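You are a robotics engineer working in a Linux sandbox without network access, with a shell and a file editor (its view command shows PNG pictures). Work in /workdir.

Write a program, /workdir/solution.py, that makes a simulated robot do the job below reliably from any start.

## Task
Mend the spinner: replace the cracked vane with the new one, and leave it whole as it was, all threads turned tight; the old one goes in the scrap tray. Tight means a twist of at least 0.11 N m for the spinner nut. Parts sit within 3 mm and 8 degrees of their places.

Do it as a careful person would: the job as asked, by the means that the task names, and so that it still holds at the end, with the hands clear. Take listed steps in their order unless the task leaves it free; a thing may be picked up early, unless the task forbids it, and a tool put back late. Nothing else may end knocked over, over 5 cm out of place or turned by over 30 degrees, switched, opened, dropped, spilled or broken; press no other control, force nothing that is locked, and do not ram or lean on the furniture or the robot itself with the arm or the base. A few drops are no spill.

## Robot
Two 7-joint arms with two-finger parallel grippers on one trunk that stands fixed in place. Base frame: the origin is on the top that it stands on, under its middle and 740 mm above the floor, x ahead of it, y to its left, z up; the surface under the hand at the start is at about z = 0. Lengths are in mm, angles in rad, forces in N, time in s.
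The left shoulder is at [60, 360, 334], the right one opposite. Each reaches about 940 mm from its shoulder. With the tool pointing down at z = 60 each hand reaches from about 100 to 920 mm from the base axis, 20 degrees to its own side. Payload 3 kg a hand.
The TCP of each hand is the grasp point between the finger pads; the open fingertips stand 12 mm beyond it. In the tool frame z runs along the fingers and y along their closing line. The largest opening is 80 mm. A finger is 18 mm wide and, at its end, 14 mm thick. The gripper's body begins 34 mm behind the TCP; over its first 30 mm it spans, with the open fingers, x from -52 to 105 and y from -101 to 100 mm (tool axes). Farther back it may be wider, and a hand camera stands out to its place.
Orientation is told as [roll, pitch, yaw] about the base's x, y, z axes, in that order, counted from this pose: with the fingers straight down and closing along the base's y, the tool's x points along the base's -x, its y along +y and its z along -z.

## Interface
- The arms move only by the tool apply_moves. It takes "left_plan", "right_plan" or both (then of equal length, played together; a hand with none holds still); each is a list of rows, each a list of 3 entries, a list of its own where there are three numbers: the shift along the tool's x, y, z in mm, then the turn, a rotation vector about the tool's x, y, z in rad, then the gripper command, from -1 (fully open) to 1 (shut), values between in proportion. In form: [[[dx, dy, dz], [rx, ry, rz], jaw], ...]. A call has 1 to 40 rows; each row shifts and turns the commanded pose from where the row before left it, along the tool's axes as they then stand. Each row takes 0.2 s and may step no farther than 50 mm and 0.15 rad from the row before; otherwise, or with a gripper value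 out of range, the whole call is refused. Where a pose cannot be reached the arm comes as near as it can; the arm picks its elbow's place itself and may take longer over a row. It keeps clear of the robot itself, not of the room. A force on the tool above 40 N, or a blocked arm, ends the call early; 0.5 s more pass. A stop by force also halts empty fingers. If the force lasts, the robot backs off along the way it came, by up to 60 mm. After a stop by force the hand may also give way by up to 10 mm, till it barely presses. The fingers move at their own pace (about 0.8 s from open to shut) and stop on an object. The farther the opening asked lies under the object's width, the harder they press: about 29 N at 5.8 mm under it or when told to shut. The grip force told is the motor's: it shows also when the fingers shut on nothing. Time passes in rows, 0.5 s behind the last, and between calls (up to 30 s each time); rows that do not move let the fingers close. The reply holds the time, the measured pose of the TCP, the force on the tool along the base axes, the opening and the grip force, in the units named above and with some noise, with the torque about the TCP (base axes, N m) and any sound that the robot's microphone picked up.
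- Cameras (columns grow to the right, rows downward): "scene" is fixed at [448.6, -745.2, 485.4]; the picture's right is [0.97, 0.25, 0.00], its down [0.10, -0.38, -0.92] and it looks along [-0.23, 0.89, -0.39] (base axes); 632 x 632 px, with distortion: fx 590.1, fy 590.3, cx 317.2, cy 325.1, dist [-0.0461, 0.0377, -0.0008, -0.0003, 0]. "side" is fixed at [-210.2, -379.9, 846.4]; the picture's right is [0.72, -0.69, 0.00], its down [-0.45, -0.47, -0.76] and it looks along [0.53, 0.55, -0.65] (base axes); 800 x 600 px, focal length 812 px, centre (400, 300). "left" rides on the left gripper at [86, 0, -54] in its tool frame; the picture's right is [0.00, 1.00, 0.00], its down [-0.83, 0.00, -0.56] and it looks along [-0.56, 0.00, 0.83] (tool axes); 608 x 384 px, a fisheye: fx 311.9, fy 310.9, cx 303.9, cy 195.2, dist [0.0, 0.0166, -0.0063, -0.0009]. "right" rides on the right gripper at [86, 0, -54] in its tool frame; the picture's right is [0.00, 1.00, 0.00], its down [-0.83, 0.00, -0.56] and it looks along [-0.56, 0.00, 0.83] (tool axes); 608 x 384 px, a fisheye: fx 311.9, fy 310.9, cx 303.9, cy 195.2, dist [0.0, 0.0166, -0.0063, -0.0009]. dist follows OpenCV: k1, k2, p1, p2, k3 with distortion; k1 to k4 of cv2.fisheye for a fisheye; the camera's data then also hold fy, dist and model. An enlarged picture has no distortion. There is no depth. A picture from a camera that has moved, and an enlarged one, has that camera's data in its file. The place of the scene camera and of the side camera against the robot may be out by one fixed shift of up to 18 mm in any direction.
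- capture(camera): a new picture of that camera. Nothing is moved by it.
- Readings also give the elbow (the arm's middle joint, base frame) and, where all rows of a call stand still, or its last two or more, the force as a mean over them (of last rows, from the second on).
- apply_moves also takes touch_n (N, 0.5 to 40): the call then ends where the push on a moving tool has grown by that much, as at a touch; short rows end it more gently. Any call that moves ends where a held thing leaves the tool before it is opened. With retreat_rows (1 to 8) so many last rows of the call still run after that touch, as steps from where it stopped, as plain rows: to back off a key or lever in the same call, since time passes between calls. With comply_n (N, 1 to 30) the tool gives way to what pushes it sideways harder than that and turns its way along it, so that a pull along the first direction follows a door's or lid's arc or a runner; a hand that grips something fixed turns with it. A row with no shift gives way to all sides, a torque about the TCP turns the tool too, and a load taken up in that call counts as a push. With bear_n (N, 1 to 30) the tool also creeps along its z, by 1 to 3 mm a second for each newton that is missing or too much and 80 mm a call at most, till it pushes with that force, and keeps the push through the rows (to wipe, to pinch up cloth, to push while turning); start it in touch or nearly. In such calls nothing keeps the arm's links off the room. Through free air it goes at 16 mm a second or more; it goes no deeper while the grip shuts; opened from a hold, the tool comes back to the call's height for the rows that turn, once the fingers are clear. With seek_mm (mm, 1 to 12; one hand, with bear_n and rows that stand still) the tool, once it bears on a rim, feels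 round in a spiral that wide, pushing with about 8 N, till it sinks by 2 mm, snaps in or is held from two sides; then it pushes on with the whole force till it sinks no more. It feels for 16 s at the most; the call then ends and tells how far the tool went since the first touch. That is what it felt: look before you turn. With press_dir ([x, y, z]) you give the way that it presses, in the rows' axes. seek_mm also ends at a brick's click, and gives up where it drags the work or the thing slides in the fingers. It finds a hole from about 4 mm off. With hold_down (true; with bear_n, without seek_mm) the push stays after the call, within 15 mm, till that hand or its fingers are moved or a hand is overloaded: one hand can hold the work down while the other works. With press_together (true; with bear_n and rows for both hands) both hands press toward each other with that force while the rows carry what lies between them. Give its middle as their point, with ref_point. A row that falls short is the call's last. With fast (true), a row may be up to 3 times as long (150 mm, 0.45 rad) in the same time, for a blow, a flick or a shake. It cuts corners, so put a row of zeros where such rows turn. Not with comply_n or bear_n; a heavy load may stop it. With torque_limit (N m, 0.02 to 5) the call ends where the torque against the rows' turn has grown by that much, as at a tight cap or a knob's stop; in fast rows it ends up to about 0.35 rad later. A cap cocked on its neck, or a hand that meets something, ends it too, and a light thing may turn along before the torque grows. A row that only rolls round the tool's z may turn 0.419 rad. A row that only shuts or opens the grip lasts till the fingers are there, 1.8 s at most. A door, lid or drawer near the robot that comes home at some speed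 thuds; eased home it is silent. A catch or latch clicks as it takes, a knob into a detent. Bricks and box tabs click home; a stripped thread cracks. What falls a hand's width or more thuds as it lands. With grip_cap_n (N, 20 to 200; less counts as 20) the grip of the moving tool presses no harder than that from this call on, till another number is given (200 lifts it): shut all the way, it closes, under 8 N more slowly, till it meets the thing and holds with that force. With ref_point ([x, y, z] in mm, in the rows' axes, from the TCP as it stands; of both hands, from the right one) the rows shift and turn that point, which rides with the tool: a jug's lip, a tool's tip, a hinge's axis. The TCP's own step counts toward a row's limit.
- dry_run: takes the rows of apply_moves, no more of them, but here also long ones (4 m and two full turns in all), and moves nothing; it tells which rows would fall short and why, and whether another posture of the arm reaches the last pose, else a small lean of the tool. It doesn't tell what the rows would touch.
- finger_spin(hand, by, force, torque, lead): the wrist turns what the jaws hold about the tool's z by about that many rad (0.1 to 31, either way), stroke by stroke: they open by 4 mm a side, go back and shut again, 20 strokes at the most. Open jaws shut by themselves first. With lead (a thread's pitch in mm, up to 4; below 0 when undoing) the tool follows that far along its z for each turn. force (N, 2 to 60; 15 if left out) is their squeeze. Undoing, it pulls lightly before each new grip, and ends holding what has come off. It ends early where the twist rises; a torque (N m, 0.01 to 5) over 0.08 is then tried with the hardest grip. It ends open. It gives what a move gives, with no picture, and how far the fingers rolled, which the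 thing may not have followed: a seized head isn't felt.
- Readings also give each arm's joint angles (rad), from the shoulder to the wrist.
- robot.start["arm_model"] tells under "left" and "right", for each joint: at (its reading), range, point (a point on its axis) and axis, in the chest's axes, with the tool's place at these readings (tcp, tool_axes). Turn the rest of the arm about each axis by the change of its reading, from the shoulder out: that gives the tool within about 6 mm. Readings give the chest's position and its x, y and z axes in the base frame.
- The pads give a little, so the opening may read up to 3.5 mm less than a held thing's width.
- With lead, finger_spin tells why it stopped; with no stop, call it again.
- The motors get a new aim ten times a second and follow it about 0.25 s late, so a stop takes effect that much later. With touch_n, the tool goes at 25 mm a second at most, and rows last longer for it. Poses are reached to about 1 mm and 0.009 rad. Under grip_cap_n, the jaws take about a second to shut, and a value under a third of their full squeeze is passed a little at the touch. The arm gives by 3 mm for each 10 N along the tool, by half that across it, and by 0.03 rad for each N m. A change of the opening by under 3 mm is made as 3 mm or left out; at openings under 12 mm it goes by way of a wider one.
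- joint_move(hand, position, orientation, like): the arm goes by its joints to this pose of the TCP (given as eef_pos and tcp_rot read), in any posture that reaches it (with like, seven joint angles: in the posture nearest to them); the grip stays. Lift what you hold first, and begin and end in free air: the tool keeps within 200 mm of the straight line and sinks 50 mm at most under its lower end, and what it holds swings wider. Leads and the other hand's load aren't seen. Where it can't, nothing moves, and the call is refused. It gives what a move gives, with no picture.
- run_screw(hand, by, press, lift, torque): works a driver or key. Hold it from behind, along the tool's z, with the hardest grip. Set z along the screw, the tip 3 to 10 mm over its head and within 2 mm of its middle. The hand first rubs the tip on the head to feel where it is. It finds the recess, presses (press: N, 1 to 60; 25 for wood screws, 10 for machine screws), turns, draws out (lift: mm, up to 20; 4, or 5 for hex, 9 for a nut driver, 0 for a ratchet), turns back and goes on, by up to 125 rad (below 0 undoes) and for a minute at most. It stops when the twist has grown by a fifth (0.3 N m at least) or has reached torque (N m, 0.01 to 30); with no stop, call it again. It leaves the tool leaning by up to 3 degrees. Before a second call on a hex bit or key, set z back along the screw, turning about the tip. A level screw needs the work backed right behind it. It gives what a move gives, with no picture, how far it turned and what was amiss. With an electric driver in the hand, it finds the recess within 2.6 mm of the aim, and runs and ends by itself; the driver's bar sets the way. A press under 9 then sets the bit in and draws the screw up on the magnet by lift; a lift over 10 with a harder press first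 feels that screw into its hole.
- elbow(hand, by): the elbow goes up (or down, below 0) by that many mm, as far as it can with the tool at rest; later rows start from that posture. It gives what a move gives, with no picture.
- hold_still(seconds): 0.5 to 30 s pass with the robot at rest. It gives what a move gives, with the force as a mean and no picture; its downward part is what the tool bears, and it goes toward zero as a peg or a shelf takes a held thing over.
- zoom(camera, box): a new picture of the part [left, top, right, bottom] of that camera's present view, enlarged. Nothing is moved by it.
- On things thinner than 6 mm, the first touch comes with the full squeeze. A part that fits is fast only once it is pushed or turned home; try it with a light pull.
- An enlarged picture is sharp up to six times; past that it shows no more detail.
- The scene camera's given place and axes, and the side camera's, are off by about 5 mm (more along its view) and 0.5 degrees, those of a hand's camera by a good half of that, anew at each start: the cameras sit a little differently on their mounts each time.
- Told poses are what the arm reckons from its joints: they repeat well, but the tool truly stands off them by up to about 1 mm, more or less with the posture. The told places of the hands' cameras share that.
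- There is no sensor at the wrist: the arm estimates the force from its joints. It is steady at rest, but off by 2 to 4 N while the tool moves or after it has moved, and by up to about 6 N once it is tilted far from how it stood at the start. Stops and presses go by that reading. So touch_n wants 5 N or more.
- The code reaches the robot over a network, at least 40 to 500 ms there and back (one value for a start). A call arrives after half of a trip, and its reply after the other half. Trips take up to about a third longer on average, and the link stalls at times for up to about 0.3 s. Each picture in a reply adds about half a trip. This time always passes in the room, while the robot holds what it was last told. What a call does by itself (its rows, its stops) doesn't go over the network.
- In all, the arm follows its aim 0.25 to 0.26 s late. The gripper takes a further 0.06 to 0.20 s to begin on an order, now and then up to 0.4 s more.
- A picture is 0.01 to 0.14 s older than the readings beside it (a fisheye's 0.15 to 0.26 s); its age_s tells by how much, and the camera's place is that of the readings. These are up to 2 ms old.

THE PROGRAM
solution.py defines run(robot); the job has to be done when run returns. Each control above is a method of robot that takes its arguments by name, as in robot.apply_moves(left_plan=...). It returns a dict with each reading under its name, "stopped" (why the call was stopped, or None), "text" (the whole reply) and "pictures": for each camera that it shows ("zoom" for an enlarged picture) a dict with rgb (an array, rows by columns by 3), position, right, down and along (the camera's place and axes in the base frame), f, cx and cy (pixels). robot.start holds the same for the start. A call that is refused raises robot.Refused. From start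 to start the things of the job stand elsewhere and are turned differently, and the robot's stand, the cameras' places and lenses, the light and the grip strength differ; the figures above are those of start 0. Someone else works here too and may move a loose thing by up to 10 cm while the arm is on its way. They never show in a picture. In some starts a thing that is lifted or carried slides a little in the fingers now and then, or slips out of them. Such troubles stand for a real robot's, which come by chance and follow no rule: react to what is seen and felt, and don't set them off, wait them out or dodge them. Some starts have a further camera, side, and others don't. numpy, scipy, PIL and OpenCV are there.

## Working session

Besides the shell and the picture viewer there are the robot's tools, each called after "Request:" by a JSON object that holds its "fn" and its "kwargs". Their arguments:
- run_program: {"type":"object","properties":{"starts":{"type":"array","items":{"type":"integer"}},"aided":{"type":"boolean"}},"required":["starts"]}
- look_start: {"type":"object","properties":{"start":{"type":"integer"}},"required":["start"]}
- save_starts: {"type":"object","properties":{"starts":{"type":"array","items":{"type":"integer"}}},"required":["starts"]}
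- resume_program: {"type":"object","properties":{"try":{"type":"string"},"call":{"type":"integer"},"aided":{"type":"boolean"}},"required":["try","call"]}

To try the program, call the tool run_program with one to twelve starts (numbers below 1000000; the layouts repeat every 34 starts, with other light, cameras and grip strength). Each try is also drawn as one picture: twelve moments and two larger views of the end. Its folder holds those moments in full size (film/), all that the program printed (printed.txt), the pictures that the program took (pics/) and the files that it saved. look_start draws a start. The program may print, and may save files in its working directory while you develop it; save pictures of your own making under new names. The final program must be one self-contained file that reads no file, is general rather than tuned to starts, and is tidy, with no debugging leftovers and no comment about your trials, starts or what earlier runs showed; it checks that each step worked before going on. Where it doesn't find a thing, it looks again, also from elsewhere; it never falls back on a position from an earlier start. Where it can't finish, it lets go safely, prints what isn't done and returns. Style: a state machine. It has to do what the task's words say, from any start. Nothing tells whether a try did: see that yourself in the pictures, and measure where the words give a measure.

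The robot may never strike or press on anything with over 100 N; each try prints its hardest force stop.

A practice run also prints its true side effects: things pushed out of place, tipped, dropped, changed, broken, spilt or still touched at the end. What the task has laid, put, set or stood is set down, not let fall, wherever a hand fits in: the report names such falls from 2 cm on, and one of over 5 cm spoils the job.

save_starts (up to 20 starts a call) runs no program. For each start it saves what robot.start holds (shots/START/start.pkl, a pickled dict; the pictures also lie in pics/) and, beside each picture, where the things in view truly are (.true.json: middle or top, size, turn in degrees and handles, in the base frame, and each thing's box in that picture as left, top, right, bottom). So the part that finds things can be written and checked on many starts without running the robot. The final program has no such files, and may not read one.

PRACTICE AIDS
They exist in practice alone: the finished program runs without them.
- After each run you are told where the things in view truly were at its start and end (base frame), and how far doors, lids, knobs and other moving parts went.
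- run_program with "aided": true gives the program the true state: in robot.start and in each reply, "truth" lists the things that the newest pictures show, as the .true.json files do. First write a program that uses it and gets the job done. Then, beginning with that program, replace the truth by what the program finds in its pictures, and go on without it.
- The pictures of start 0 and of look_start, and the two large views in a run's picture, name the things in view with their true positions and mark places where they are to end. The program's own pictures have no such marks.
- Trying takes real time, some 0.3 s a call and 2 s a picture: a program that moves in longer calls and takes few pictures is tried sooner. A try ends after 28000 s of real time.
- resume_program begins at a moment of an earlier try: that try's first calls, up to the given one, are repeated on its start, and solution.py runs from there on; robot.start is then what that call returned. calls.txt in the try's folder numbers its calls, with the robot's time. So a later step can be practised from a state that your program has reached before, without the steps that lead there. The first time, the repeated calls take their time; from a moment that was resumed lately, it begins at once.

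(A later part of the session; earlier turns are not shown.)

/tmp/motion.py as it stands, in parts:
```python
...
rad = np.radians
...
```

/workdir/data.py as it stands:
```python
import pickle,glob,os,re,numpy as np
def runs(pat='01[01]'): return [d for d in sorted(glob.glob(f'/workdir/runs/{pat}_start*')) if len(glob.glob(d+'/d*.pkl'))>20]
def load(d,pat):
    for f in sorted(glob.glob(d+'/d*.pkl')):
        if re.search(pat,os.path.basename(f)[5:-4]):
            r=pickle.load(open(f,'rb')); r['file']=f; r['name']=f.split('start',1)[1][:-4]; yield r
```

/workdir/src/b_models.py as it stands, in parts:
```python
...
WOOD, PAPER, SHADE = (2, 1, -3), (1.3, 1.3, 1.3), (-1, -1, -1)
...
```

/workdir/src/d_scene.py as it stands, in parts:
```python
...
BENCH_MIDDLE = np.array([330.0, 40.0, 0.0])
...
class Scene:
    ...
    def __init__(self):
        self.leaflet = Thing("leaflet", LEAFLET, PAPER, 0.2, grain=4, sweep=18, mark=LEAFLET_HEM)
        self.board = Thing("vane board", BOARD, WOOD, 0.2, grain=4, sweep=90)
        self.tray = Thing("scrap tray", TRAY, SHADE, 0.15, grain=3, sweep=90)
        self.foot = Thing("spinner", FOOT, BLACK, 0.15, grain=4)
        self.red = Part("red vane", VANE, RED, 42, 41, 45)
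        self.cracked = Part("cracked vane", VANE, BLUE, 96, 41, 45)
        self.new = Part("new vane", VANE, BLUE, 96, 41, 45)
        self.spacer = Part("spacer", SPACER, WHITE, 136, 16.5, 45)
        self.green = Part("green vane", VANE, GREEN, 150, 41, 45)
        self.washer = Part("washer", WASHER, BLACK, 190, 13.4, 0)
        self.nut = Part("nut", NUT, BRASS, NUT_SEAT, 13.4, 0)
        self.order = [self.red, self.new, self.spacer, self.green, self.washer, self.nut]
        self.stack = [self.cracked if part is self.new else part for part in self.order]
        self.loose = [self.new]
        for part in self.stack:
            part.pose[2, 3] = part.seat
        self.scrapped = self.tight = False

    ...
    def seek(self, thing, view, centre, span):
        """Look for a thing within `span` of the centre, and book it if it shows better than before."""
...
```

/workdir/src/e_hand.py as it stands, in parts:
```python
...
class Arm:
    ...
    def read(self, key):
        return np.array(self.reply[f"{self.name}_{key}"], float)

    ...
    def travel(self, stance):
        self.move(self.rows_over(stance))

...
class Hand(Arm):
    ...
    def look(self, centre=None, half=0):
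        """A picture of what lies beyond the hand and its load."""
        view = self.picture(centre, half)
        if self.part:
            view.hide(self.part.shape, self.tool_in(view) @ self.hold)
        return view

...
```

```bash
cd /workdir && cat src/f_job.py; cat src/z_dev.py; cat build.sh lg.py nt.py
```

```text
# ---------------------------------------------------------------- the job

class Job:
    """The state machine: each state does one step, checks it and returns the next state."""

    MOST_STEPS, MOST_TROUBLES = 300, 20

    def __init__(self, robot):
        self.robot, self.scene = robot, Scene()
        self.left, self.right = self.hands = Hand(robot, "left"), Hand(robot, "right")
        self.hand, self.part, self.option = self.left, self.scene.nut, None

    def run(self):
        state, troubles = self.calibrate, 0
        for _ in range(self.MOST_STEPS):
            try:
                state = state()
            except (Trouble, self.robot.Refused) as trouble:
                print(f"{state.__name__}: {trouble}")
                troubles += 1
                state = self.recover if troubles < self.MOST_TROUBLES else None
            if state is None:
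                break
        self.finish()

    # -- getting to know the bench

    def calibrate(self):
        for hand in self.hands:
            if not hand.calibrated:
                hand.calibrate()
            if not hand.calibrated:
                hand.rest()
                hand.calibrate()
        return self.survey

    def survey(self):
        scene = self.scene
        self.use(self.right)
        for tilt in (15, 34):
            self.hand.travel(np.r_[BENCH_MIDDLE[:2], 400, 0, rad(tilt)])
            view = self.hand.look()
            for thing in (scene.leaflet, scene.board, scene.foot, scene.tray, scene.new):
                scene.seek(thing, view, BENCH_MIDDLE, 400)
        return self.choose

    def search(self):
        """Look for what is missing: from here, from above its last place, then all over the bench."""
        scene, thing = self.scene, self.scene.missing()
        places = [thing.place] * 4 + BENCH_TILES
        thing.looks += 1
        if thing.looks > len(places):
            if thing.looks > len(places) + 1 or thing not in scene.order:
                print(f"The {thing.name} is nowhere to be seen.")
                return None
            scene.take(thing)
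            scene.put_on_rod(thing, settled=False)
            return self.choose
        place = places[thing.looks - 1]
        if thing.looks > 3:
            if not self.hand.part:
                self.use(self.left if place[1] > 100 else self.right)
            stance = np.r_[np.clip(place[:2] + (70, 0), (330, -400), (520, 400)), 330, 0, rad(34)]
            if self.hand.reaches([stance]):
                self.hand.travel(stance)
        scene.seek(thing, self.hand.look(), place, 170)
        return self.choose

    def choose(self):
        if self.scene.missing():
            return self.search
        if self.hand.part:
            return self.deliver
        if not self.scene.next_part():
            return self.check if self.scene.tight else self.screw
        self.part = self.scene.next_part()
        return self.approach

    # -- picking up

    def approach(self):
        """Choose how to take the part, hover by it and see that it is still there."""
        scene, part = self.scene, self.part
        on_rod = part in scene.stack
        goals = scene.goals(part) if part.bladed else ()
        self.plan([Option(hand, hold, part.pose, cost, goals)
                   for hand in self.hands for hold, cost in part.holds(on_rod)])
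        if not self.option:
            raise Trouble(f"no hand can get at the {part.name}")
        hand, stance = self.hand, self.option.stances[0]
        hand.hold = self.option.hold
        hand.let_go(part)
        if on_rod:
            return self.grasp if self.sight_spinner(stance) else self.choose
        hand.travel(at_height(stance, stance[2] + 50))
        return self.grasp if hand.look_at(part) < 4 else self.choose

    def grasp(self):
        scene, hand, part = self.scene, self.hand, self.part
        on_rod = part in scene.stack
        stance = hand.stance_for(part.pose, hand.hold)
        hand.settle(at_height(stance, hand.stance[2]))
        hand.move(hand.rows_to(stance, 12), touch_n=12)
        if not on_rod:
            if hand.look_at(part) > 5:
                raise Trouble(f"the {part.name} is not between the fingers")
            hand.settle(hand.stance_for(part.pose, hand.hold))
        hand.play(hand.rows_gripping(0))
        if not hand.feels(part):
            if on_rod and not part.settled:
                scene.take(part)
                scene.put_down(part, part.pose, seen=False)
            raise Trouble(f"the fingers did not close on the {part.name}")
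        if on_rod and part is scene.nut:
            return self.unscrew
        scene.take(part)
        hand.part, part.looks = part, 0
        return self.lift

    def unscrew(self):
        scene, hand, nut = self.scene, self.hand, self.scene.nut
        scene.tight = False
        hand.play(hand.rows_turning(0.24, LEAD, 0.03))
        self.wind(2 * np.pi * (NUT_FREE - nut.place[2]) / LEAD + 9)
        hand.hold = inv(hand.tool) @ nut.pose
        hand.part = nut
        if hand.inspect() and hand.load[2, 3] < NUT_FREE - 2:
            nut.pose[2, 3], hand.part = hand.load[2, 3], None
            raise Trouble("the nut is still on the thread")
        scene.take(nut)
        return self.lift

    def lift(self):
        hand = self.hand
        place = hand.load[:3, 3]
        rise = (TIP_HEIGHT + 14 if self.scene.over_rod(place) else 45) - place[2]
        if rise > 1:
            hand.move(hand.rows_to(at_height(hand.stance, hand.stance[2] + rise), 12), touch_n=15)
        return self.choose

    # -- putting down

    def deliver(self):
        """Choose where the load goes: to its goal if its turn has come and the hold allows it."""
        scene, hand, part = self.scene, self.hand, self.part
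        if part is scene.next_part():
            options = [Option(hand, hand.hold, goal) for goal in scene.goals(part)]
            if part is scene.cracked:
                self.plan(options)
                return self.scrap if self.option else self.park
            self.plan([option for option in options if abs(option.stances[0][4] - part.tilt) < rad(20)])
            return self.fit if self.option else self.park
        return self.park

    def park(self):
        hand = self.hand
        self.plan([Option(hand, hand.hold, pose, cost) for spot, cost in self.scene.free_spots(self.part, hand.side)
                   for pose in spun(frame(spot), np.arange(0, 360, 20))])
        if not self.option:
            raise Trouble(f"there is no room to put the {self.part.name} down")
        return self.set_down

    def scrap(self):
        """Hover over the tray and see that it is still there."""
        scene, hand, tray = self.scene, self.hand, self.scene.tray
        hand.travel(at_height(self.option.stances[0], SAFE_HEIGHT))
        expected, tray.score = tray.place, 0.0
        scene.seek(tray, hand.look(), expected, 120)
        if not tray.score or norm(tray.place - expected) > 12:
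            return self.choose
        self.option.pose = frame(tray.place - expected) @ self.option.pose
        return self.set_down

    def set_down(self):
        scene, hand, part, pose = self.scene, self.hand, self.part, self.option.pose
        above = frame(35 * UP) @ pose
        hand.travel(hand.stance_for(above, hand.hold))
        hand.inspect()
        hand.settle(hand.stance_for(above, hand.hold))
        if hand.lower(pose, 8, 10) > 5:
            raise Trouble(f"the {part.name} met something on its way down")
        hand.let_go(part)
        scene.put_down(part, pose, seen=True)
        hand.rise(hand.stance[2] + 50)
        hand.look_at(part)
        if part is scene.cracked:
            scene.scrapped = bool(part.score) and scene.in_tray(part.place)
        return self.choose

    def fit(self):
        """Thread the load onto the rod and lower it to its seat."""
        scene, hand, part = self.scene, self.hand, self.part
        if not self.sight_spinner(self.option.stances[0]):
            return self.choose
        if not hand.inspect():
            return self.park
        seat = min(scene.goals(part), key=lambda goal: abs(wrap(yaw_of(goal) - yaw_of(self.option.pose))))
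        above = hand.stance_for(frame((TIP_HEIGHT + 5 - seat[2, 3]) * UP) @ seat, hand.hold)
        hand.move(hand.rows_to(at_height(above, hand.stance[2]), 15))
        hand.settle(above)
        if hand.lower(seat, *((4, 9) if part is scene.nut else (12, 12))) > 3:
            raise Trouble(f"the {part.name} did not slide down the rod")
        hand.let_go(part)
        scene.put_on_rod(part, settled=not part.bladed)
        if part is scene.nut:
            return self.screw
        hand.rise(255)
        return self.verify if part.bladed else self.choose

    def verify(self):
        """See that the vane just fitted lies in line with those below it."""
        scene, hand, vane = self.scene, self.hand, self.part
        hand.travel(hand.viewpoint(hand.stance, scene.foot.place))
        pose = vane.locate(hand.look(), vane.pose)
        vane.settled = pose is not None and abs(wrap(yaw_of(pose) - yaw_of(vane.pose))) < rad(3.5)
        return self.choose

    # -- the nut

    def screw(self):
        """Take the nut afresh, upright and centred, and run it down the thread."""
        scene, hand, nut = self.scene, self.hand, self.scene.nut
        if not scene.over_rod(hand.stance[:3]) or hand.stance[2] > TIP_HEIGHT + 15:
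            nut.settled = False
            return self.choose
        hand.settle(np.r_[nut.place + nut.grip * UP, hand.yaw, 0])
        hand.play(hand.rows_gripping(0))
        self.wind(2 * np.pi * (NUT_SEAT - nut.place[2]) / LEAD)
        return self.tighten

    def tighten(self):
        scene, hand, nut = self.scene, self.hand, self.scene.nut
        for _ in range(5):
            hand.play(hand.rows_gripping(35) + hand.rows_turning(hand.mid_yaw(nut.place) + 1.2 - hand.yaw))
            hand.adopt(self.robot.finger_spin(hand=hand.name, by=2.5, lead=LEAD, force=20, torque=0.2))
            if "torque asked for" in hand.reply["text"] and any(self.resists() for _ in range(8)):
                break
        else:
            raise Trouble("the nut does not get tight")
        hand.let_go(nut)
        hand.rise(255)
        scene.tight = True
        return self.choose

    def check(self):
        """Look the finished work over."""
        self.use(self.right)
        self.hand.travel(np.r_[BENCH_MIDDLE[:2], 400, 0, rad(34)])
        self.hand.look()
        return None

    # -- mishaps and the end

    def recover(self):
        """Find out what the hand still holds, and get it clear."""
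        scene, hand, part = self.scene, self.hand, self.part
        if hand.part and hand.feels(part):
            hand.shunned.append(hand.stance if not self.option else self.option.stances[0])
            return self.lift
        if hand.part and scene.over_rod(hand.load[:3, 3]):
            scene.put_on_rod(part, settled=False)
        elif hand.part:
            scene.put_down(part, hand.load, seen=False)
        elif self.option:
            hand.shunned.append(self.option.stances[0])
        hand.let_go(part)
        hand.rise(255 if scene.over_rod(hand.stance[:3]) else 100)
        return self.choose if scene.foot.score or scene.foot.looks else self.calibrate

    def finish(self):
        """Put down what is still held, take the hands away and tell what is left undone."""
        for step in (self.lift, self.park, self.set_down, self.hand.rest):
            try:
                if self.hand.part or step == self.hand.rest:
                    step()
            except (Trouble, self.robot.Refused) as trouble:
                print(f"{step.__name__}: {trouble}")
        undone = self.scene.undone()
        print("Not done: " + "; ".join(undone) if undone else "The spinner is mended.")

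    # -- helpers

    def use(self, hand):
        """Work with that hand from now on, with the other one out of the way."""
        if hand is not self.hand:
            self.hand.rest()
            self.hand = hand

    def plan(self, options):
        """Settle on the cheapest option that leaves the hand room and is within reach, if there is one."""
        scene, part, self.option = self.scene, self.part, None
        options = sorted(options, key=lambda option: option.cost)[:150]
        if not options:
            return
        obstacles = scene.obstacles(part, scene.over_rod(options[0].pose[:3, 3]))
        body = gripper(part.opening) + HAND_BODY
        for option in options:
            shape = body.at(tool_pose(option.stances[0]))
            sunk = (shape.skin[:, 2] < scene.ground(shape.skin)).any()
            gap = (shape + part.shape.at(option.pose) if self.hand.part else shape).gap(obstacles)
            option.cost += np.inf if sunk or gap < 2 else 4 * max(0, 1 - gap / 25) ** 2
        for option in sorted(options, key=lambda option: option.cost)[:24]:
            if np.isfinite(option.cost):
                self.use(option.hand)
                if option.hand.reaches(option.stances):
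                    self.option = option
                    return

    def sight_spinner(self, stance):
        """Hover by the rod and book its exact place; tells whether it was about where it was expected."""
        scene, hand, expected = self.scene, self.hand, self.scene.foot.place
        hand.travel(hand.viewpoint(stance, expected))
        if not scene.align_spinner(hand.look()):
            scene.foot.score = 0.0
            return False
        if norm(scene.foot.place - expected) > 6:
            return False
        if not scene.find_tip(hand.look(scene.foot.place + TIP_HEIGHT * UP, 30), stance[4] >= rad(20)):
            raise Trouble("the rod's tip is not to be seen from here")
        scene.foot.looks = 0
        return True

    def wind(self, angle):
        """Turn the gripped nut by that angle in long strokes of the wrist; above 0 undoes it."""
        hand, nut, way = self.hand, self.scene.nut, np.sign(angle)
        middle = hand.mid_yaw(nut.place)
        while abs(angle) > 0.1:
            rows = []
            if way * (hand.yaw - middle) > 2:
                rows = hand.rows_gripping(35) + hand.rows_turning(middle - 2.5 * way - hand.yaw) + hand.rows_gripping(0)
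            stroke = way * min(abs(angle), 2.5 - way * (hand.yaw - middle))
            stopped = hand.play(rows + hand.rows_turning(stroke, LEAD))
            if stopped or not hand.feels(nut):
                raise Trouble(stopped or "the fingers lost the nut")
            angle -= stroke
            nut.pose[2, 3] = np.clip(nut.place[2] + LEAD * stroke / (2 * np.pi), NUT_SEAT, NUT_FREE)

    def resists(self):
        """Turn the nut on a little; tells whether it took a twist well above what counts as tight."""
        hand = self.hand
        hand.play(hand.rows_gripping(0))
        before = hand.read("moment")[2]
        hand.play(hand.rows_turning(-0.04) + [hand.row()] * 2)
        held = hand.read("moment")[2]
        hand.play(hand.rows_gripping(35))
        return held - hand.read("moment")[2] > 0.16 or held - before > 0.33


def run(robot):
    Job(robot).run()


# ================================================================ development wrapper
import pickle, traceback
LOG = open('log.txt', 'w', buffering=1)
def log(*a): print(*a, file=LOG)
TN = {'nut': ('spinner nut', 14), 'washer': ('thrust washer', 9), 'green vane': ('green vane', 40), 'spacer': ('vane spacer', 14), 'cracked vane': ('cracked vane', 40), 'new vane': ('new vane', 40), 'red vane': ('red vane', 40), 'spinner': ('spinner foot', 216), 'vane board': ('vane board', 24), 'scrap tray': ('scrap tray', 8), 'leaflet': ('spinner leaflet', 266)}
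class Spy:
    def __init__(s, robot):
        s.robot, s.start, s.Refused = robot, robot.start, robot.Refused; s.T = {}; s.upd(robot.start); s.n = 0; s.hook = None
        s.rec = open('rec.pkl', 'wb'); s.keep('start', {}, robot.start)
    def keep(s, name, kw, r):
        r = dict(r); r['pictures'] = {k: dict(p, rgb=cv2.imencode('.png', p['rgb'])[1]) for k, p in r.get('pictures', {}).items()}
        pickle.dump((name, kw, r), s.rec); s.rec.flush()
    def upd(s, r):
        out = []
        for t in r.get('truth', []):
            n = t['name']
            if n == 'scrap': t = dict(t, centre=t['top'], tilt=0); n = 'scrap tray'
            elif n == 'scrap tray': continue
            if 'centre' not in t or 'yaw' not in t: continue
            if n == 'vane spacer' and abs(t['centre'][2] - 89) < 2.5 and (n not in s.T or abs(s.T[n]['centre'][2] - 89) > 2.5) and norm(np.subtract(t['centre'], s.T.get('spinner foot', t)['centre'])[:2]) < 5: n = 'low spacer'
            t = dict(t); o = s.T.get(n)
            if o is None or np.abs(np.array(t['centre']) - o['shown'][:3]).max() > 1.1 or abs(t['yaw'] - o['shown'][3]) > 1.1 or abs(t['tilt'] - o['shown'][4]) > 0.9:
                t['shown'] = np.r_[t['centre'], t['yaw'], t['tilt']]; out.append(f"{n} {t['shown'].astype(int).tolist()}")
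            else: t['shown'] = o['shown']
            s.T[n] = t
        return out
    def __getattr__(s, name):
        def call(**kw):
            if s.hook: kw = s.hook(name, kw) or kw
            r = getattr(s.robot, name)(**kw); s.n += 1; s.keep(name, kw, r)
            moved = s.upd(r)
            h = 'left' if 'left_plan' in kw or kw.get('hand') == 'left' else 'right'
            if name == 'dry_run':
                if 'every row' not in r['text']: log(f'#{s.n} dry', h, r['text'][:200].replace('\n', ' | '))
            elif h + '_eef_pos' in r:
                extra = [l[:110] for l in r['text'].split('\n') if not l.startswith(('left', 'right', 'chest', 'clock', 'head'))]
                log(f"#{s.n} {r['clock']:.1f} {h[0]}", r[h+'_eef_pos'], r[h+'_tcp_rot'], 'F', r[h+'_ft_force'], 'M', r[h+'_moment'][2], 'o', r[h+'_opening'], 'q', np.round(r[h+'_joint angles'], 1).tolist(), extra or '')
            if moved: log('      >>', '; '.join(moved))
            return r
        return call
def instrument(spy):
    shares = []
    def cmp(name, pose):
        if pose is None: return 'none'
        out = f'{np.round(pose[:3, 3], 1).tolist()} y{np.degrees(yaw_of(pose)):.1f} t{np.degrees(np.arccos(min(1, pose[2, 2]))):.1f}'
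        t = spy.T.get(TN[name][0])
        if t:
            p = turned(rad(t['yaw'])*UP, np.array(t['centre']) - TN[name][1]/2*UP)
            if name in ('vane board', 'leaflet'): p = p @ turned([0, 0, np.pi/2])
            if name == 'leaflet': p = p @ frame([-96, 0, 0])
            out += f' ERR {np.round((pose - p)[:3, 3], 1).tolist()}'
            if name not in ('nut', 'washer', 'spacer'): out += f' {np.degrees(wrap(yaw_of(pose) - yaw_of(p), np.pi)):.1f}'
        return out
    def patch(cls, name, after):
        old = getattr(cls, name)
        def new(*a, **k):
            r = old(*a, **k); after(r, *a); return r
        setattr(cls, name, new)
    def tell(what, *a): log(f'   @{spy.n}', what, *a, 'sh', [round(float(x), 2) for x in shares[-3:]]); shares.clear()
    patch(View, 'refine', lambda r, *a: shares.append(r[1]))
    patch(View, 'search', lambda r, *a: shares.append(r[0][0]))
    patch(Thing, 'match', lambda r, t, *a: tell('match', t.name, cmp(t.name, r[0]), f'score {r[1]:.2f}'))
    patch(Part, 'locate', lambda r, t, *a: tell('locate', t.name, cmp(t.name, r)))
    patch(Scene, 'find_tip', lambda r, s, *a: tell('tip', r, cmp('spinner', s.foot.pose)))
    patch(Hand, 'inspect', lambda r, h: tell('inspect', h.part.name, r, cmp(h.part.name, h.load), 'hold', np.round(h.hold[:3, 3], 1).tolist()))
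    patch(Hand, 'calibrate', lambda r, h: tell('calibrate', h.name, np.round(h.offset, 1).tolist()))
    patch(Hand, 'lower', lambda r, h, *a: log(f'   lower {r:.1f}'))
    patch(Job, 'resists', lambda r, j: log('   resists', r))
    patch(Job, 'plan', lambda r, j, *a: log('   plan', j.option and (j.option.hand.name, round(float(j.option.cost), 1), [np.round(s*[1, 1, 1, 57.3, 57.3]).astype(int).tolist() for s in j.option.stances])))
    def state(name):
        old = getattr(Job, name)
        def new(j):
            log(f'== {name} {j.part.name}'); spy.state, spy.job = name, j
            try: return old(j)
            except Trouble as e: log('!! TROUBLE', e); raise
        new.__name__ = name; setattr(Job, name, new)
    for n in STATES:
        if hasattr(Job, n): state(n)
STATES = 'survey search approach grasp unscrew lift park scrap set_down fit verify screw tighten check recover finish stand_up'.split()
def run(robot):
    spy = Spy(robot); instrument(spy)
    try: EXPERIMENT(spy) if 'EXPERIMENT' in globals() else Job(spy).run()
    except Exception: log(traceback.format_exc()); raise
#!/bin/sh
# build.sh final | dev [extra file]
cd /workdir
if [ "$1" = final ]; then cat src/[a-f]_*.py > solution.py; else cat src/[a-f]_*.py src/z_dev.py $2 > solution.py; fi
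python3 -m py_compile solution.py
import sys,re
for l in open(sys.argv[1]):
    l=re.sub(r"q \[[^\]]*\]","",l.rstrip()) if len(sys.argv)<3 else l.rstrip()
    l=l.replace('spinner ','').replace(' vane','').replace(', ',' ').replace('the commanded pose is now the measured one','')
    print(l[:230])
import glob as _g
for _f in sorted(_g.glob('/workdir/src/[a-f]_*.py')): exec(compile(open(_f).read(),_f,'exec'))
from data import *
import time
np.set_printoptions(suppress=True,linewidth=200)
def bgr(v,gamma=.7): return np.ascontiguousarray((255*(v.pic['rgb'][:,:,::-1]/255.)**gamma).astype(np.uint8))
def draw(v,pts,col=(0,0,255),im=None,r=16):
    im=bgr(v) if im is None else im
    for u in np.clip(v.pixels(pts),-1e4,1e4): cv2.circle(im,(int(u[0]*16),int(u[1]*16)),r,col,-1,cv2.LINE_AA,4)
    return im
def sheet(ims,cols,w,out='/workdir/my/s1.png'):
    rows=[]
    for i in range(0,len(ims),cols):
        r=[cv2.resize(x,(w,int(x.shape[0]*w/x.shape[1])),interpolation=cv2.INTER_AREA) for x in ims[i:i+cols]]
        row=np.zeros((max(x.shape[0] for x in r),w*cols,3),np.uint8)
        for k,x in enumerate(r): row[:x.shape[0],k*w:k*w+w]=x
        rows.append(row)
    cv2.imwrite(out,np.vstack(rows))
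def label(im,t,s=.8): cv2.putText(im,t,(4,int(26*s)),0,s,(0,0,255),2 if s>.6 else 1); return im
def masked(v):
    im=bgr(v); c,_=cv2.findContours(np.uint8(v.clear<1),cv2.RETR_LIST,cv2.CHAIN_APPROX_NONE); cv2.drawContours(im,c,-1,(0,255,255),1); return im
def show(v,shape,pose,im=None,r=14): return draw(v,carry(pose,v.outline(shape,pose)[0]),im=masked(v) if im is None else im,r=r)
NAMES=dict(nut=('spinner nut',14),washer=('thrust washer',9),green=('green vane',40),spacer=('vane spacer',14),cracked=('cracked vane',40),new=('new vane',40),red=('red vane',40),foot=('spinner foot',216),board=('vane board',24),tray=('scrap tray',8),leaflet=('spinner leaflet',266))
def truth(r,part):
    t=r['truth'][NAMES[part][0]]; p=turned(rad(t['yaw'])*UP,np.array(t['centre'])-NAMES[part][1]/2*UP)
    if part in('board','leaflet'): p=p@turned([0,0,np.pi/2])
    return p@frame([-96,0,0]) if part=='leaflet' else p
class Fake:
    def __init__(s,d):
        s.start=pickle.load(open(f"/workdir/shots/{int(d.split('start')[1])}/start.pkl",'rb'))
    def capture(s,camera): return dict(pictures={camera:s.pic})
    def zoom(s,camera,box): return dict(pictures={'zoom':s.pic})
_H={}
def hands(d):
    if d not in _H:
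        f=Fake(d); _H[d]={}
        for r in load(d,'^start'):
            h=_H[d][r['arm']]=Hand(f,r['arm']); f.pic=r['pic']; h.calibrate()
    return _H[d]
def handat(r):
    h=hands(os.path.dirname(r['file']))[r['arm']]; h.robot.pic=r['pic']; h.part=None
    e=Rotation.from_matrix(r['R']*[-1,1,-1]).as_euler('xyz')
    h.adopt(dict(h.reply,**{h.name+'_eef_pos':r['p'],h.name+'_tcp_rot':e,h.name+'_opening':r['opening']})); return h
def view(r): return handat(r).look()
def err(p,T,per=np.pi): return [*(p-T)[:2,3],np.degrees(wrap(yaw_of(p)-yaw_of(T),per))]
def record(d):
    out=[]
    with open(d+'/rec.pkl','rb') as f:
        while True:
            try: n,kw,r=pickle.load(f)
            except (EOFError,pickle.UnpicklingError): return out
            r['pictures']={k:dict(p,rgb=cv2.imdecode(p['rgb'],1)) for k,p in r['pictures'].items()}; out.append((n,kw,r))
class End(Exception): pass
class Replay:
    class Refused(Exception): pass
    def __init__(s,d): s.rec=record(d); s.start=s.rec[0][2]; s.i=0
    def __getattr__(s,name):
        def call(**kw):
            s.i+=1
            if s.i>=len(s.rec): raise End('out of record')
            n,k,r=s.rec[s.i]
            if n!=name: raise End(f'diverged at {s.i}: {name} for {n}')
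            return r
        return call
def truths(rec,upto=None):
    T={}
    for n,k,r in rec[:upto]:
        for t in r.get('truth',[]):
            nm=t['name']
            if nm=='scrap': t=dict(t,centre=t['top'],tilt=0); nm='scrap tray'
            elif nm=='scrap tray': continue
            if nm=='vane spacer' and abs(t['centre'][2]-89)<2.5: continue
            T[nm]=t
    return dict(truth=T)
def pics(d):
    """(index, hand, view, truth) of every picture of a recorded run"""
    rp=Replay(d); f=Fake.__new__(Fake); f.start=rp.start; H={n:Hand(f,n) for n in('left','right')}
    for i,(n,kw,r) in enumerate(rp.rec):
        for h in H.values():
            if h.name+'_eef_pos' in r: h.adopt(r)
        if n in('capture','zoom'):
            h=H[kw['camera']]; f.pic=list(r['pictures'].values())[0]
            if not h.calibrated: h.calibrate(); continue
            yield i,h,h.picture(),truths(rp.rec,i+1)
```

```bash
cd /workdir && python3 - <<'E'
import re
p='src/f_job.py'; s=open(p).read()
s=s.replace('''        for tilt in (15, 34):
            self.hand.travel(np.r_[BENCH_MIDDLE[:2], 400, 0, rad(tilt)])
            view = self.hand.look()
            for thing in (scene.leaflet, scene.board, scene.foot, scene.tray, scene.new):
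                scene.seek(thing, view, BENCH_MIDDLE, 400)
''','''        for tilt, things in ((0, [scene.leaflet]), (15, [scene.leaflet]),
                             (34, [scene.board, scene.foot, scene.tray, scene.new])):
            self.hand.travel(np.r_[BENCH_MIDDLE[:2], 400, 0, rad(tilt)])
            view = self.hand.look()
            for thing in things:
                scene.seek(thing, view, BENCH_MIDDLE, 400)
''')
open(p,'w').write(s)
p='src/d_scene.py'; s=open(p).read()
s=s.replace('LEAFLET, PAPER, 0.2,','LEAFLET, PAPER, 0.09,')
open(p,'w').write(s)
E
cat data.py; cat n3.py; ls runs | head -80; ls runs/010_start0 | head -80
```

```text
import pickle,glob,os,re,numpy as np
def runs(pat='01[01]'): return [d for d in sorted(glob.glob(f'/workdir/runs/{pat}_start*')) if len(glob.glob(d+'/d*.pkl'))>20]
def load(d,pat):
    for f in sorted(glob.glob(d+'/d*.pkl')):
        if re.search(pat,os.path.basename(f)[5:-4]):
            r=pickle.load(open(f,'rb')); r['file']=f; r['name']=f.split('start',1)[1][:-4]; yield r
from nt import *
orf=View.refine; last=[0]
def rf(s,*a,**k):
    r=orf(s,*a,**k); last[0]=r[1]; return r
View.refine=rf
ims=[]
for d in sorted(glob.glob('runs/012_*')):
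    out=[]
    for i,h,v,r in pics(d):
        sc=Scene(); t=sc.leaflet; t.least=0; p,s=t.match(sc.masked(v,t),BENCH_MIDDLE,400)
        out.append('%4.0f %4.0f %5.1f (%.2f %.2f)'%(*err(p,truth(r,'leaflet')),s,last[0]))
        if d.endswith('t14'): ims.append(show(sc.masked(v,t),LEAFLET,p))
    print(d[-3:],'|'.join(out))
sheet(ims,3,520)
003_start0
004_start0
005_start0
006_start0
007_start0
008_start0
008_start1
008_start2
008_start3
009_start0
009_start2
010_start0
010_start1
010_start12
010_start17
010_start19
010_start2
010_start3
010_start9
011_start1
011_start10
011_start11
011_start13
011_start14
011_start15
011_start3
011_start4
011_start5
011_start6
011_start7
011_start8
012_start0
012_start11
012_start12
012_start14
012_start16
012_start17
012_start18
012_start20
012_start21
012_start23
012_start5
012_start9
calls.txt
d000_start.pkl
d001_pad.pkl
d002_pad.pkl
d003_start.pkl
d004_pad.pkl
d005_pad.pkl
d006_survey.pkl
d007_survey.pkl
d008_full_nut.pkl
d009_hover_nut.pkl
d010_at_nut.pkl
d011_undone.pkl
d012_held_nut.pkl
d013_full_carried_nut.pkl
d014_carried_nut.pkl
d015_put_nut.pkl
d016_full_washer.pkl
d017_hover_washer.pkl
d018_at_washer.pkl
d019_held_washer.pkl
d020_full_carried_washer.pkl
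d021_carried_washer.pkl
d022_put_washer.pkl
d023_full_green.pkl
d024_hover_green.pkl
d025_at_green.pkl
d026_held_green.pkl
d027_full_carried_green.pkl
d028_carried_green.pkl
d029_put_green.pkl
d030_full_spacer.pkl
d031_hover_spacer.pkl
d032_at_spacer.pkl
d033_held_spacer.pkl
d034_full_carried_spacer.pkl
d035_carried_spacer.pkl
d036_put_spacer.pkl
d037_full_cracked.pkl
d038_hover_cracked.pkl
d039_at_cracked.pkl
d040_held_cracked.pkl
d041_full_carried_cracked.pkl
d042_carried_cracked.pkl
d043_put_cracked.pkl
d044_full_new.pkl
d045_hover_new.pkl
d046_at_new.pkl
d047_held_new.pkl
d048_full_beside_new.pkl
d049_beside_new.pkl
d050_carried_new.pkl
d051_aligned_new.pkl
d052_on_new.pkl
d053_fitted_new.pkl
d054_full_spacer.pkl
d055_hover_spacer.pkl
d056_at_spacer.pkl
d057_held_spacer.pkl
d058_full_beside_spacer.pkl
d059_beside_spacer.pkl
d060_carried_spacer.pkl
d061_aligned_spacer.pkl
d062_on_spacer.pkl
d063_fitted_spacer.pkl
d064_full_green.pkl
d065_hover_green.pkl
d066_at_green.pkl
d067_held_green.pkl
d068_full_beside_green.pkl
d069_beside_green.pkl
d070_carried_green.pkl
d071_aligned_green.pkl
d072_on_green.pkl
d073_fitted_green.pkl
d074_full_washer.pkl
d075_hover_washer.pkl
d076_at_washer.pkl
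d077_held_washer.pkl
d078_full_beside_washer.pkl
```

```bash
cd /workdir && ./build.sh dev
```

```text
(no output)
```

Request:
{"fn": "run_program", "kwargs": {"starts": [0], "aided": true}}

```text
start 0: the program ran to its end; ended at 343 s after 284 calls; force stops 0; side effects: none; picture: runs/013_start0/film.png
truly, at the start (base frame, mm): spinner foot middle [260.0, 123.0, 108.0], turned -63.0 degrees; red vane middle [260.0, 123.0, 62.0], turned -63.0 degrees; vane spacer middle [260.0, 123.0, 89.0], turned -63.0 degrees; new vane middle [314.0, 359.0, 29.0], turned -87.0 degrees; vane spacer middle [260.0, 123.0, 143.0], turned -63.0 degrees; green vane middle [260.0, 123.0, 170.0], turned -63.0 degrees; thrust washer middle [260.0, 123.0, 194.0], turned -63.0 degrees; spinner nut middle [260.0, 123.0, 208.0], turned -63.0 degrees; cracked vane middle [260.0, 123.0, 116.0], turned -63.0 degrees; scrap top [346.0, -153.0, 4.0], turned -104.0 degrees; spinner leaflet middle [571.0, 103.0, 133.0], turned -88.0 degrees; scrap tray middle [346.0, -153.0, 15.0], turned -104.0 degrees; vane board middle [313.0, 359.0, 12.0], turned -88.0 degrees
truly, at the end (base frame, mm): spinner foot middle [260.0, 122.0, 108.0], turned -61.0 degrees; red vane middle [260.0, 121.0, 62.0], turned -61.0 degrees; vane spacer middle [260.0, 121.0, 89.0], turned -61.0 degrees; new vane middle [260.0, 122.0, 116.0], turned -61.0 degrees; vane spacer middle [261.0, 121.0, 143.0], turned -104.0 degrees; green vane middle [320.0, 291.0, 29.0], turned -40.0 degrees; thrust washer middle [561.0, -390.0, 5.0], turned -140.0 degrees; spinner nut middle [541.0, -290.0, 7.0], turned -62.0 degrees; cracked vane middle [352.0, -155.0, 24.0], turned -48.0 degrees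; scrap top [346.0, -153.0, 4.0], turned -104.0 degrees; vane board middle [313.0, 359.0, 12.0], turned -88.0 degrees
fit: the rod's tip is not to be seen from here
fit: the rod's tip is not to be seen from here
fit: the rod's tip is not to be seen from here
fit: the rod's tip is not to be seen from here
fit: the rod's tip is not to be seen from here
fit: the rod's tip is not to be seen from here
fit: the rod's tip is not to be seen from here
fit: the rod's tip is not to be seen from here
fit: the rod's tip is not to be seen from here
fit: the rod's tip is not to be seen from here
fit: the rod's tip is not to be seen from here
fit: the rod's tip is not to be seen from here
fit: the rod's tip is not to be seen from here
fit: the rod's tip is not to be seen from here
fit: the rod's tip is not to be seen from here
fit: the rod's tip is not to be seen from here
fit: the rod's tip is not to be seen from here
fit: the rod's tip is not to be seen from here
fit: the rod's tip is not to be seen from here
fit: the rod's tip is not to be seen from here
Not done: the green vane is not in its place; the washer is not in its place; the nut is not in its place; the nut is not tight
```

```bash
cd /workdir; python3 lg.py runs/013_start0/log.txt | grep -v '^#' | cut -c1-170 | head -210
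```

```text
   @1 calibrate left [2.3 0.3 -0.3] sh [0.9]
   @2 calibrate right [2.8 -1.5 1.1] sh [0.9]
== survey nut
   @5 match leaflet [476.8 94.7 0.0] y2.1 t0.0 ERR [1.8 -4.9 0.0] 0.1 score 0.19 sh [0.03 0.18 0.54]
   @7 match leaflet [472.2 95.3 0.0] y2.1 t0.0 ERR [-2.9 -4.3 0.0] 0.1 score 0.27 sh [0.31 0.19 0.71]
   @9 match board [313.6 355.9 0.0] y2.3 t0.0 ERR [0.6 -3.1 0.0] 0.3 score 0.62 sh [0.32 0.24 0.97]
   @9 match [260.1 121.1 0.0] y0.0 t0.0 ERR [0.1 -1.9 0.0] 63.0 score 0.44 sh [0.36 0.2 0.91]
   @9 match green [259.8 123.4 150.0] y-62.8 t0.0 ERR [-0.2 0.4 0.0] 0.2 score 0.29 sh [0.34 0.34 0.63]
   @9 locate green [261.5 120.0 150.0] y-62.8 t0.0 ERR [1.5 -3.0 0.0] 0.2 sh [0.46 0.68]
   @9 match scrap tray [349.7 -152.3 0.0] y76.4 t0.0 ERR [3.7 0.7 0.0] 0.4 score 0.26 sh [0.05 0.18 0.5]
   @9 match new [314.7 362.1 0.0] y-87.5 t0.0 ERR [0.7 3.1 -9.0] -0.5 score 0.73 sh [0.23 0.24 0.86]
== approach nut
   plan ('right' 0.0 [[261 120 214 117 0]])
   @13 match green [259.7 123.4 150.0] y-62.8 t0.0 ERR [-0.3 0.4 0.0] 0.2 score 0.32 sh [0.45 0.45 0.71]
   @13 locate green [259.8 123.5 150.0] y-62.9 t0.0 ERR [-0.2 0.5 0.0] 0.1 sh [0.46 0.5]
   @14 tip True [260.7 120.7 0.0] y-62.9 t0.0 ERR [0.7 -2.3 0.0] 0.1 sh [0.81]
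== grasp nut
== unscrew nut
      >> nut [260 123 208 -50 0]
      >> green [261 121 170 -63 0]; thrust washer [261 121 194 -63 0]; nut [261 121 208 76 0]
      >> foot [260 122 108 -61 0]; red [260 122 62 -61 0]; low spacer [260 122 89 -61 0]; spacer [260 122 143 -61 0]; green [260 122 170 -61 0]; nut [260 122 209 3 0]; cr
      >> nut [260 122 210 -70 0]
      >> nut [260 122 211 -142 0]
      >> nut [260 122 211 146 0]
      >> nut [260 122 212 74 0]
      >> nut [260 122 213 2 0]
      >> thrust washer [261 122 194 -61 0]; nut [260 122 214 -70 0]
      >> nut [261 122 214 -143 0]
      >> nut [260 121 214 -66 0]
   @29 inspect nut True [260.1 120.7 205.9] y-62.9 t0.6 ERR [0.1 -0.3 -1.1] hold [0.4 0.1 15.2] sh [0.88]
== lift nut
      >> nut [260 120 239 -66 0]
== park nut
   plan ('right' 0.0 [[540 -290 15 50 0]])
== set_down nut
      >> nut [543 -290 45 -63 1]
      >> nut [542 -290 45 -63 0]
   @33 inspect nut True [541.9 -290.1 37.1] y-59.9 t0.7 ERR [-0.1 -0.1 -0.9] hold [0.2 0.1 15.3] sh [0.87]
      >> nut [541 -289 43 -63 0]
      >> nut [541 -290 7 -62 0]
   lower -0.8
   @39 locate nut [539.3 -290.9 0.0] y-60.0 t0.0 ERR [-1.7 -0.9 0.0] sh [0.95 0.79]
== approach washer
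   plan ('right' 0.0 [[261 121 203 117 0]])
   @43 match green [262.0 117.4 150.0] y-61.1 t0.0 ERR [2.0 -4.6 0.0] -0.1 score 0.32 sh [0.38 0.38 0.76]
   @43 locate green [262.2 117.2 150.0] y-61.3 t0.0 ERR [2.2 -4.8 0.0] -0.3 sh [0.44 0.5]
   @44 tip True [260.2 119.9 0.0] y-61.3 t0.0 ERR [0.2 -2.1 0.0] -0.3 sh [0.8 0.52]
== grasp washer
== lift washer
      >> thrust washer [260 121 235 -61 0]
== park washer
   plan ('right' 0.1 [[560 -390 13 40 0]])
== set_down washer
      >> thrust washer [561 -390 36 -140 0]
   @53 inspect washer True [560.6 -389.6 31.0] y-140.0 t0.6 ERR [-0.4 0.4 -0.5] hold [-1.6 0.2 17.4] sh [0.85]
      >> thrust washer [560 -390 40 -140 1]
      >> thrust washer [561 -390 5 -140 1]
   lower -0.7
      >> thrust washer [561 -390 5 -140 0]
   @59 locate washer [560.4 -389.6 0.0] y-140.0 t0.0 ERR [-0.6 0.4 -0.5] sh [0.84 0.64]
== approach green
   plan ('left' 2.3 [[262 119 191 -21 45] [262 119 191 -21 45]])
   @64 match green [261.1 120.4 150.0] y-60.8 t0.0 ERR [1.1 -1.6 -0.0] 0.2 score 0.61 sh [0.28 0.28 0.98]
   @64 locate green [261.1 120.4 150.0] y-60.8 t0.0 ERR [1.1 -1.6 -0.0] 0.2 sh [0.67 0.89]
   @65 tip True [260.8 121.1 0.0] y-60.8 t0.0 ERR [0.8 -0.9 0.0] 0.2 sh [0.7]
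== grasp green
== lift green
      >> green [260 122 251 -61 0]
== park green
   plan ('left' 2.4 [[382 309 50 -40 45]])
== set_down green
      >> green [379 311 64 -80 0]
   @72 inspect green True [379.5 309.7 44.5] y-80.1 t0.7 ERR [0.5 -1.3 0.5] -0.1 hold [-27.1 0.1 29.7] sh [0.8]
      >> green [380 311 29 -80 0]
   lower 0.8
   @78 locate green [379.1 310.0 9.0] y-80.0 t0.0 ERR [-0.9 -1.0 -0.0] 0.0 sh [0.68 0.76]
== approach spacer
   plan ('left' 0.2 [[262 120 152 -41 45]])
   @82 match cracked [260.7 120.2 96.0] y-60.8 t0.0 ERR [0.7 -1.8 -0.0] 0.2 score 0.46 sh [0.18 0.18 0.93]
   @82 locate cracked [261.1 119.6 96.0] y-60.8 t0.0 ERR [1.1 -2.4 -0.0] 0.2 sh [0.49 0.78]
   @83 tip True [260.8 120.7 0.0] y-60.8 t0.0 ERR [0.8 -1.3 0.0] 0.2 sh [0.75]
== grasp spacer
== lift spacer
      >> spacer [261 122 237 -61 1]
== park spacer
   plan ('left' 4.2 [[242 270 26 0 45]])
== set_down spacer
      >> spacer [239 270 51 -53 2]
   @92 inspect spacer True [240.1 270.3 44.0] y-19.8 t1.0 ERR [1.1 0.3 0.0] hold [-10.6 0.4 12.7] sh [0.66]
      >> spacer [240 270 16 -53 1]
   lower 0.7
      >> spacer [240 270 16 -53 0]
   @97 locate spacer [239.9 270.2 9.0] y-20.0 t0.0 ERR [-0.1 0.2 -0.0] sh [0.53 0.68]
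== approach cracked
   plan ('right' 1.8 [[263 122 137 29 45] [352 -152 45 16 45]])
   @102 match cracked [261.2 120.2 96.0] y-60.9 t0.0 ERR [1.2 -0.8 -0.0] 0.1 score 0.65 sh [0.29 0.29 0.94]
   @102 locate cracked [261.2 120.1 96.0] y-61.0 t0.0 ERR [1.2 -0.9 -0.0] 0.0 sh [0.71 0.83]
   @103 tip True [260.5 121.4 0.0] y-61.0 t0.0 ERR [0.5 -0.6 0.0] 0.0 sh [0.47]
== grasp cracked
== lift cracked
      >> cracked [260 121 250 -61 0]
   plan ('right' 1.3 [[351 -151 45 36 45]])
== scrap cracked
      >> cracked [349 -153 269 -53 1]
   @110 match scrap tray [351.8 -156.0 0.0] y76.2 t0.0 ERR [5.8 -3.0 0.0] 0.2 score 0.18 sh [0.07 0.13 0.47]
== set_down cracked
      >> cracked [353 -155 59 -53 1]
      >> cracked [353 -155 59 -48 1]
   @112 inspect cracked True [352.5 -155.8 39.2] y-53.1 t0.7 ERR [-0.5 -0.8 0.2] -5.1 hold [-27.3 -0.2 31.0] sh [0.74]
      >> cracked [352 -155 59 -48 0]
      >> cracked [352 -155 59 -48 1]
      >> cracked [352 -155 24 -48 1]
   lower 0.7
      >> cracked [352 -155 24 -48 0]
   @119 locate cracked [351.7 -156.2 4.0] y-48.8 t0.0 ERR [-0.3 -1.2 -0.0] -0.8 sh [0.58 0.67]
== approach new
   plan ('left' 6.2 [[317 361 50 -17 45] [262 122 137 9 45]])
   @124 locate new [316.2 357.9 9.0] y-87.7 t0.0 ERR [2.2 -1.1 -0.0] -0.7 sh [0.58 0.72]
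== approach new
   plan ('left' 6.2 [[318 358 50 -8 45] [262 122 137 19 45]])
   @128 locate new [314.5 357.6 9.0] y-87.5 t0.0 ERR [0.5 -1.4 -0.0] -0.5 sh [0.62 0.78]
== grasp new
   @133 locate new [314.2 358.6 9.0] y-87.7 t0.0 ERR [0.2 -0.4 -0.0] -0.7 sh [0.58 0.71]
== lift new
      >> new [314 359 65 -87 0]
   plan ('left' 2.6 [[262 122 137 19 45]])
== fit new
      >> new [289 129 251 -60 0]
   @140 match red [261.2 120.6 42.0] y-60.9 t0.0 ERR [1.2 -0.4 -0.0] 0.1 score 0.55 sh [0.22 0.22 0.9]
   @140 locate red [261.4 120.2 42.0] y-60.8 t0.0 ERR [1.4 -0.8 -0.0] 0.2 sh [0.61 0.78]
   @141 tip True [260.4 121.5 0.0] y-60.8 t0.0 ERR [0.4 -0.5 0.0] 0.2 sh [0.9]
   @142 inspect new True [289.5 128.1 231.6] y-60.0 t0.4 ERR [0.5 -0.9 0.6] 0.0 hold [-28.2 -0.1 30.0] sh [0.78]
      >> new [260 122 252 -61 0]
      >> new [260 122 242 -61 0]
      >> new [260 122 116 -61 0]
   lower 0.2
== verify new
   @149 locate new [260.4 121.1 96.0] y-60.8 t0.0 ERR [0.4 -0.9 0.0] 0.2 sh [0.72 0.84]
== approach spacer
   plan ('left' 1.4 [[242 271 25 10 45]])
   @153 locate spacer [240.0 269.6 9.0] y-20.0 t0.0 ERR [-0.0 -0.4 -0.0] sh [0.52 0.8]
== grasp spacer
   @156 locate spacer [239.4 270.0 9.0] y-20.0 t0.0 ERR [-0.6 -0.0 -0.0] sh [0.54 0.81]
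== lift spacer
      >> spacer [239 270 52 -53 1]
   plan ('left' 0.2 [[262 120 152 -41 45]])
== fit spacer
      >> spacer [280 103 265 -104 0]
   @163 match new [260.7 120.4 96.0] y-60.8 t0.0 ERR [0.7 -1.6 0.0] 0.2 score 0.54 sh [0.26 0.26 0.97]
   @163 locate new [260.7 120.4 96.0] y-60.7 t0.0 ERR [0.7 -1.6 0.0] 0.3 sh [0.55 0.93]
   @164 tip True [260.7 120.8 0.0] y-60.7 t0.0 ERR [0.7 -1.2 0.0] 0.3 sh [0.72]
   @165 inspect spacer True [280.5 102.6 258.8] y-70.8 t0.1 ERR [0.5 -0.4 1.8] hold [-10.2 0.3 12.1] sh [0.74]
      >> spacer [261 122 264 -104 0]
      >> spacer [260 122 229 -104 0]
      >> spacer [261 121 143 -104 0]
   lower 0.6
== approach green
   plan ('left' 3.2 [[381 309 50 -40 45] [263 120 191 -21 45]])
   @175 locate green [382.0 308.4 9.0] y-80.0 t0.0 ERR [2.0 -2.6 -0.0] -0.0 sh [0.69 0.72]
== grasp green
   @178 locate green [380.2 309.8 9.0] y-80.0 t0.0 ERR [0.2 -1.2 -0.0] -0.0 sh [0.53 0.79]
== lift green
      >> green [379 311 65 -80 0]
   plan ('left' 0.4 [[263 120 191 -21 45]])
== fit green
      >> green [285 111 253 -61 0]
   @184 match new [254.5 133.0 96.0] y-60.7 t0.0 ERR [-5.5 11.0 0.0] 0.3 score 0.17 sh [0.17 0.17 0.51]
   @184 locate new [256.7 129.2 96.0] y-60.7 t0.0 ERR [-3.3 7.2 0.0] 0.3 sh [0.33 0.59]
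   plan ('left' 0.4 [[259 128 191 -21 45]])
== fit green
      >> green [281 119 252 -61 0]
   @187 match new [257.7 125.4 96.0] y-60.8 t0.0 ERR [-2.3 3.4 0.0] 0.2 score 0.22 sh [0.18 0.18 0.73]
   @187 locate new [255.1 130.0 96.0] y-60.8 t0.0 ERR [-4.9 8.0 0.0] 0.2 sh [0.32 0.52]
   @188 tip False [255.1 130.0 0.0] y-60.8 t0.0 ERR [-4.9 8.0 0.0] 0.2 sh [0.12]
!! TROUBLE the rod's tip is not to be seen from here
== recover green
== lift green
   plan ('left' 2.4 [[257 129 191 -21 45]])
== fit green
      >> green [279 120 252 -61 0]
   @191 match new [253.9 131.8 96.0] y-60.9 t0.0 ERR [-6.1 9.8 0.0] 0.1 score 0.16 sh [0.18 0.18 0.52]
   @191 locate new [255.5 129.0 96.0] y-60.9 t0.0 ERR [-4.5 7.0 0.0] 0.1 sh [0.31 0.56]
   @192 tip False [255.5 129.0 0.0] y-60.9 t0.0 ERR [-4.5 7.0 0.0] 0.1 sh [0.3]
!! TROUBLE the rod's tip is not to be seen from here
== recover green
== lift green
   plan ('left' 4.4 [[257 128 191 -21 45]])
== fit green
      >> green [280 118 252 -61 1]
   @195 match new [253.5 132.9 96.0] y-60.8 t0.0 ERR [-6.5 10.9 -0.0] 0.2 score 0.15 sh [0.18 0.18 0.51]
   @195 locate new [256.2 128.0 96.0] y-60.8 t0.0 ERR [-3.8 6.0 -0.0] 0.2 sh [0.31 0.57]
   @196 tip False [256.2 128.0 0.0] y-60.8 t0.0 ERR [-3.8 6.0 0.0] 0.2 sh [0.23]
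!! TROUBLE the rod's tip is not to be seen from here
== recover green
== lift green
   plan ('left' 6.4 [[258 127 191 -21 45]])
== fit green
      >> green [280 117 252 -61 0]
   @199 match new [254.4 130.7 96.0] y-60.8 t0.0 ERR [-5.6 8.7 -0.0] 0.2 score 0.17 sh [0.18 0.18 0.53]
   @199 locate new [255.8 128.2 96.0] y-60.8 t0.0 ERR [-4.2 6.2 -0.0] 0.2 sh [0.32 0.59]
   @200 tip False [255.8 128.2 0.0] y-60.8 t0.0 ERR [-4.2 6.2 0.0] 0.2 sh [0.33]
!! TROUBLE the rod's tip is not to be seen from here
== recover green
== lift green
   plan ('left' 8.4 [[258 127 191 -21 45]])
== fit green
   @203 match new [253.4 132.5 96.0] y-60.9 t0.0 ERR [-6.6 10.5 -0.0] 0.1 score 0.17 sh [0.18 0.18 0.53]
   @203 locate new [254.6 130.4 96.0] y-60.8 t0.0 ERR [-5.4 8.4 -0.0] 0.2 sh [0.32 0.52]
   @204 tip False [254.6 130.4 0.0] y-60.8 t0.0 ERR [-5.4 8.4 0.0] 0.2 sh [0.1]
!! TROUBLE the rod's tip is not to be seen from here
```

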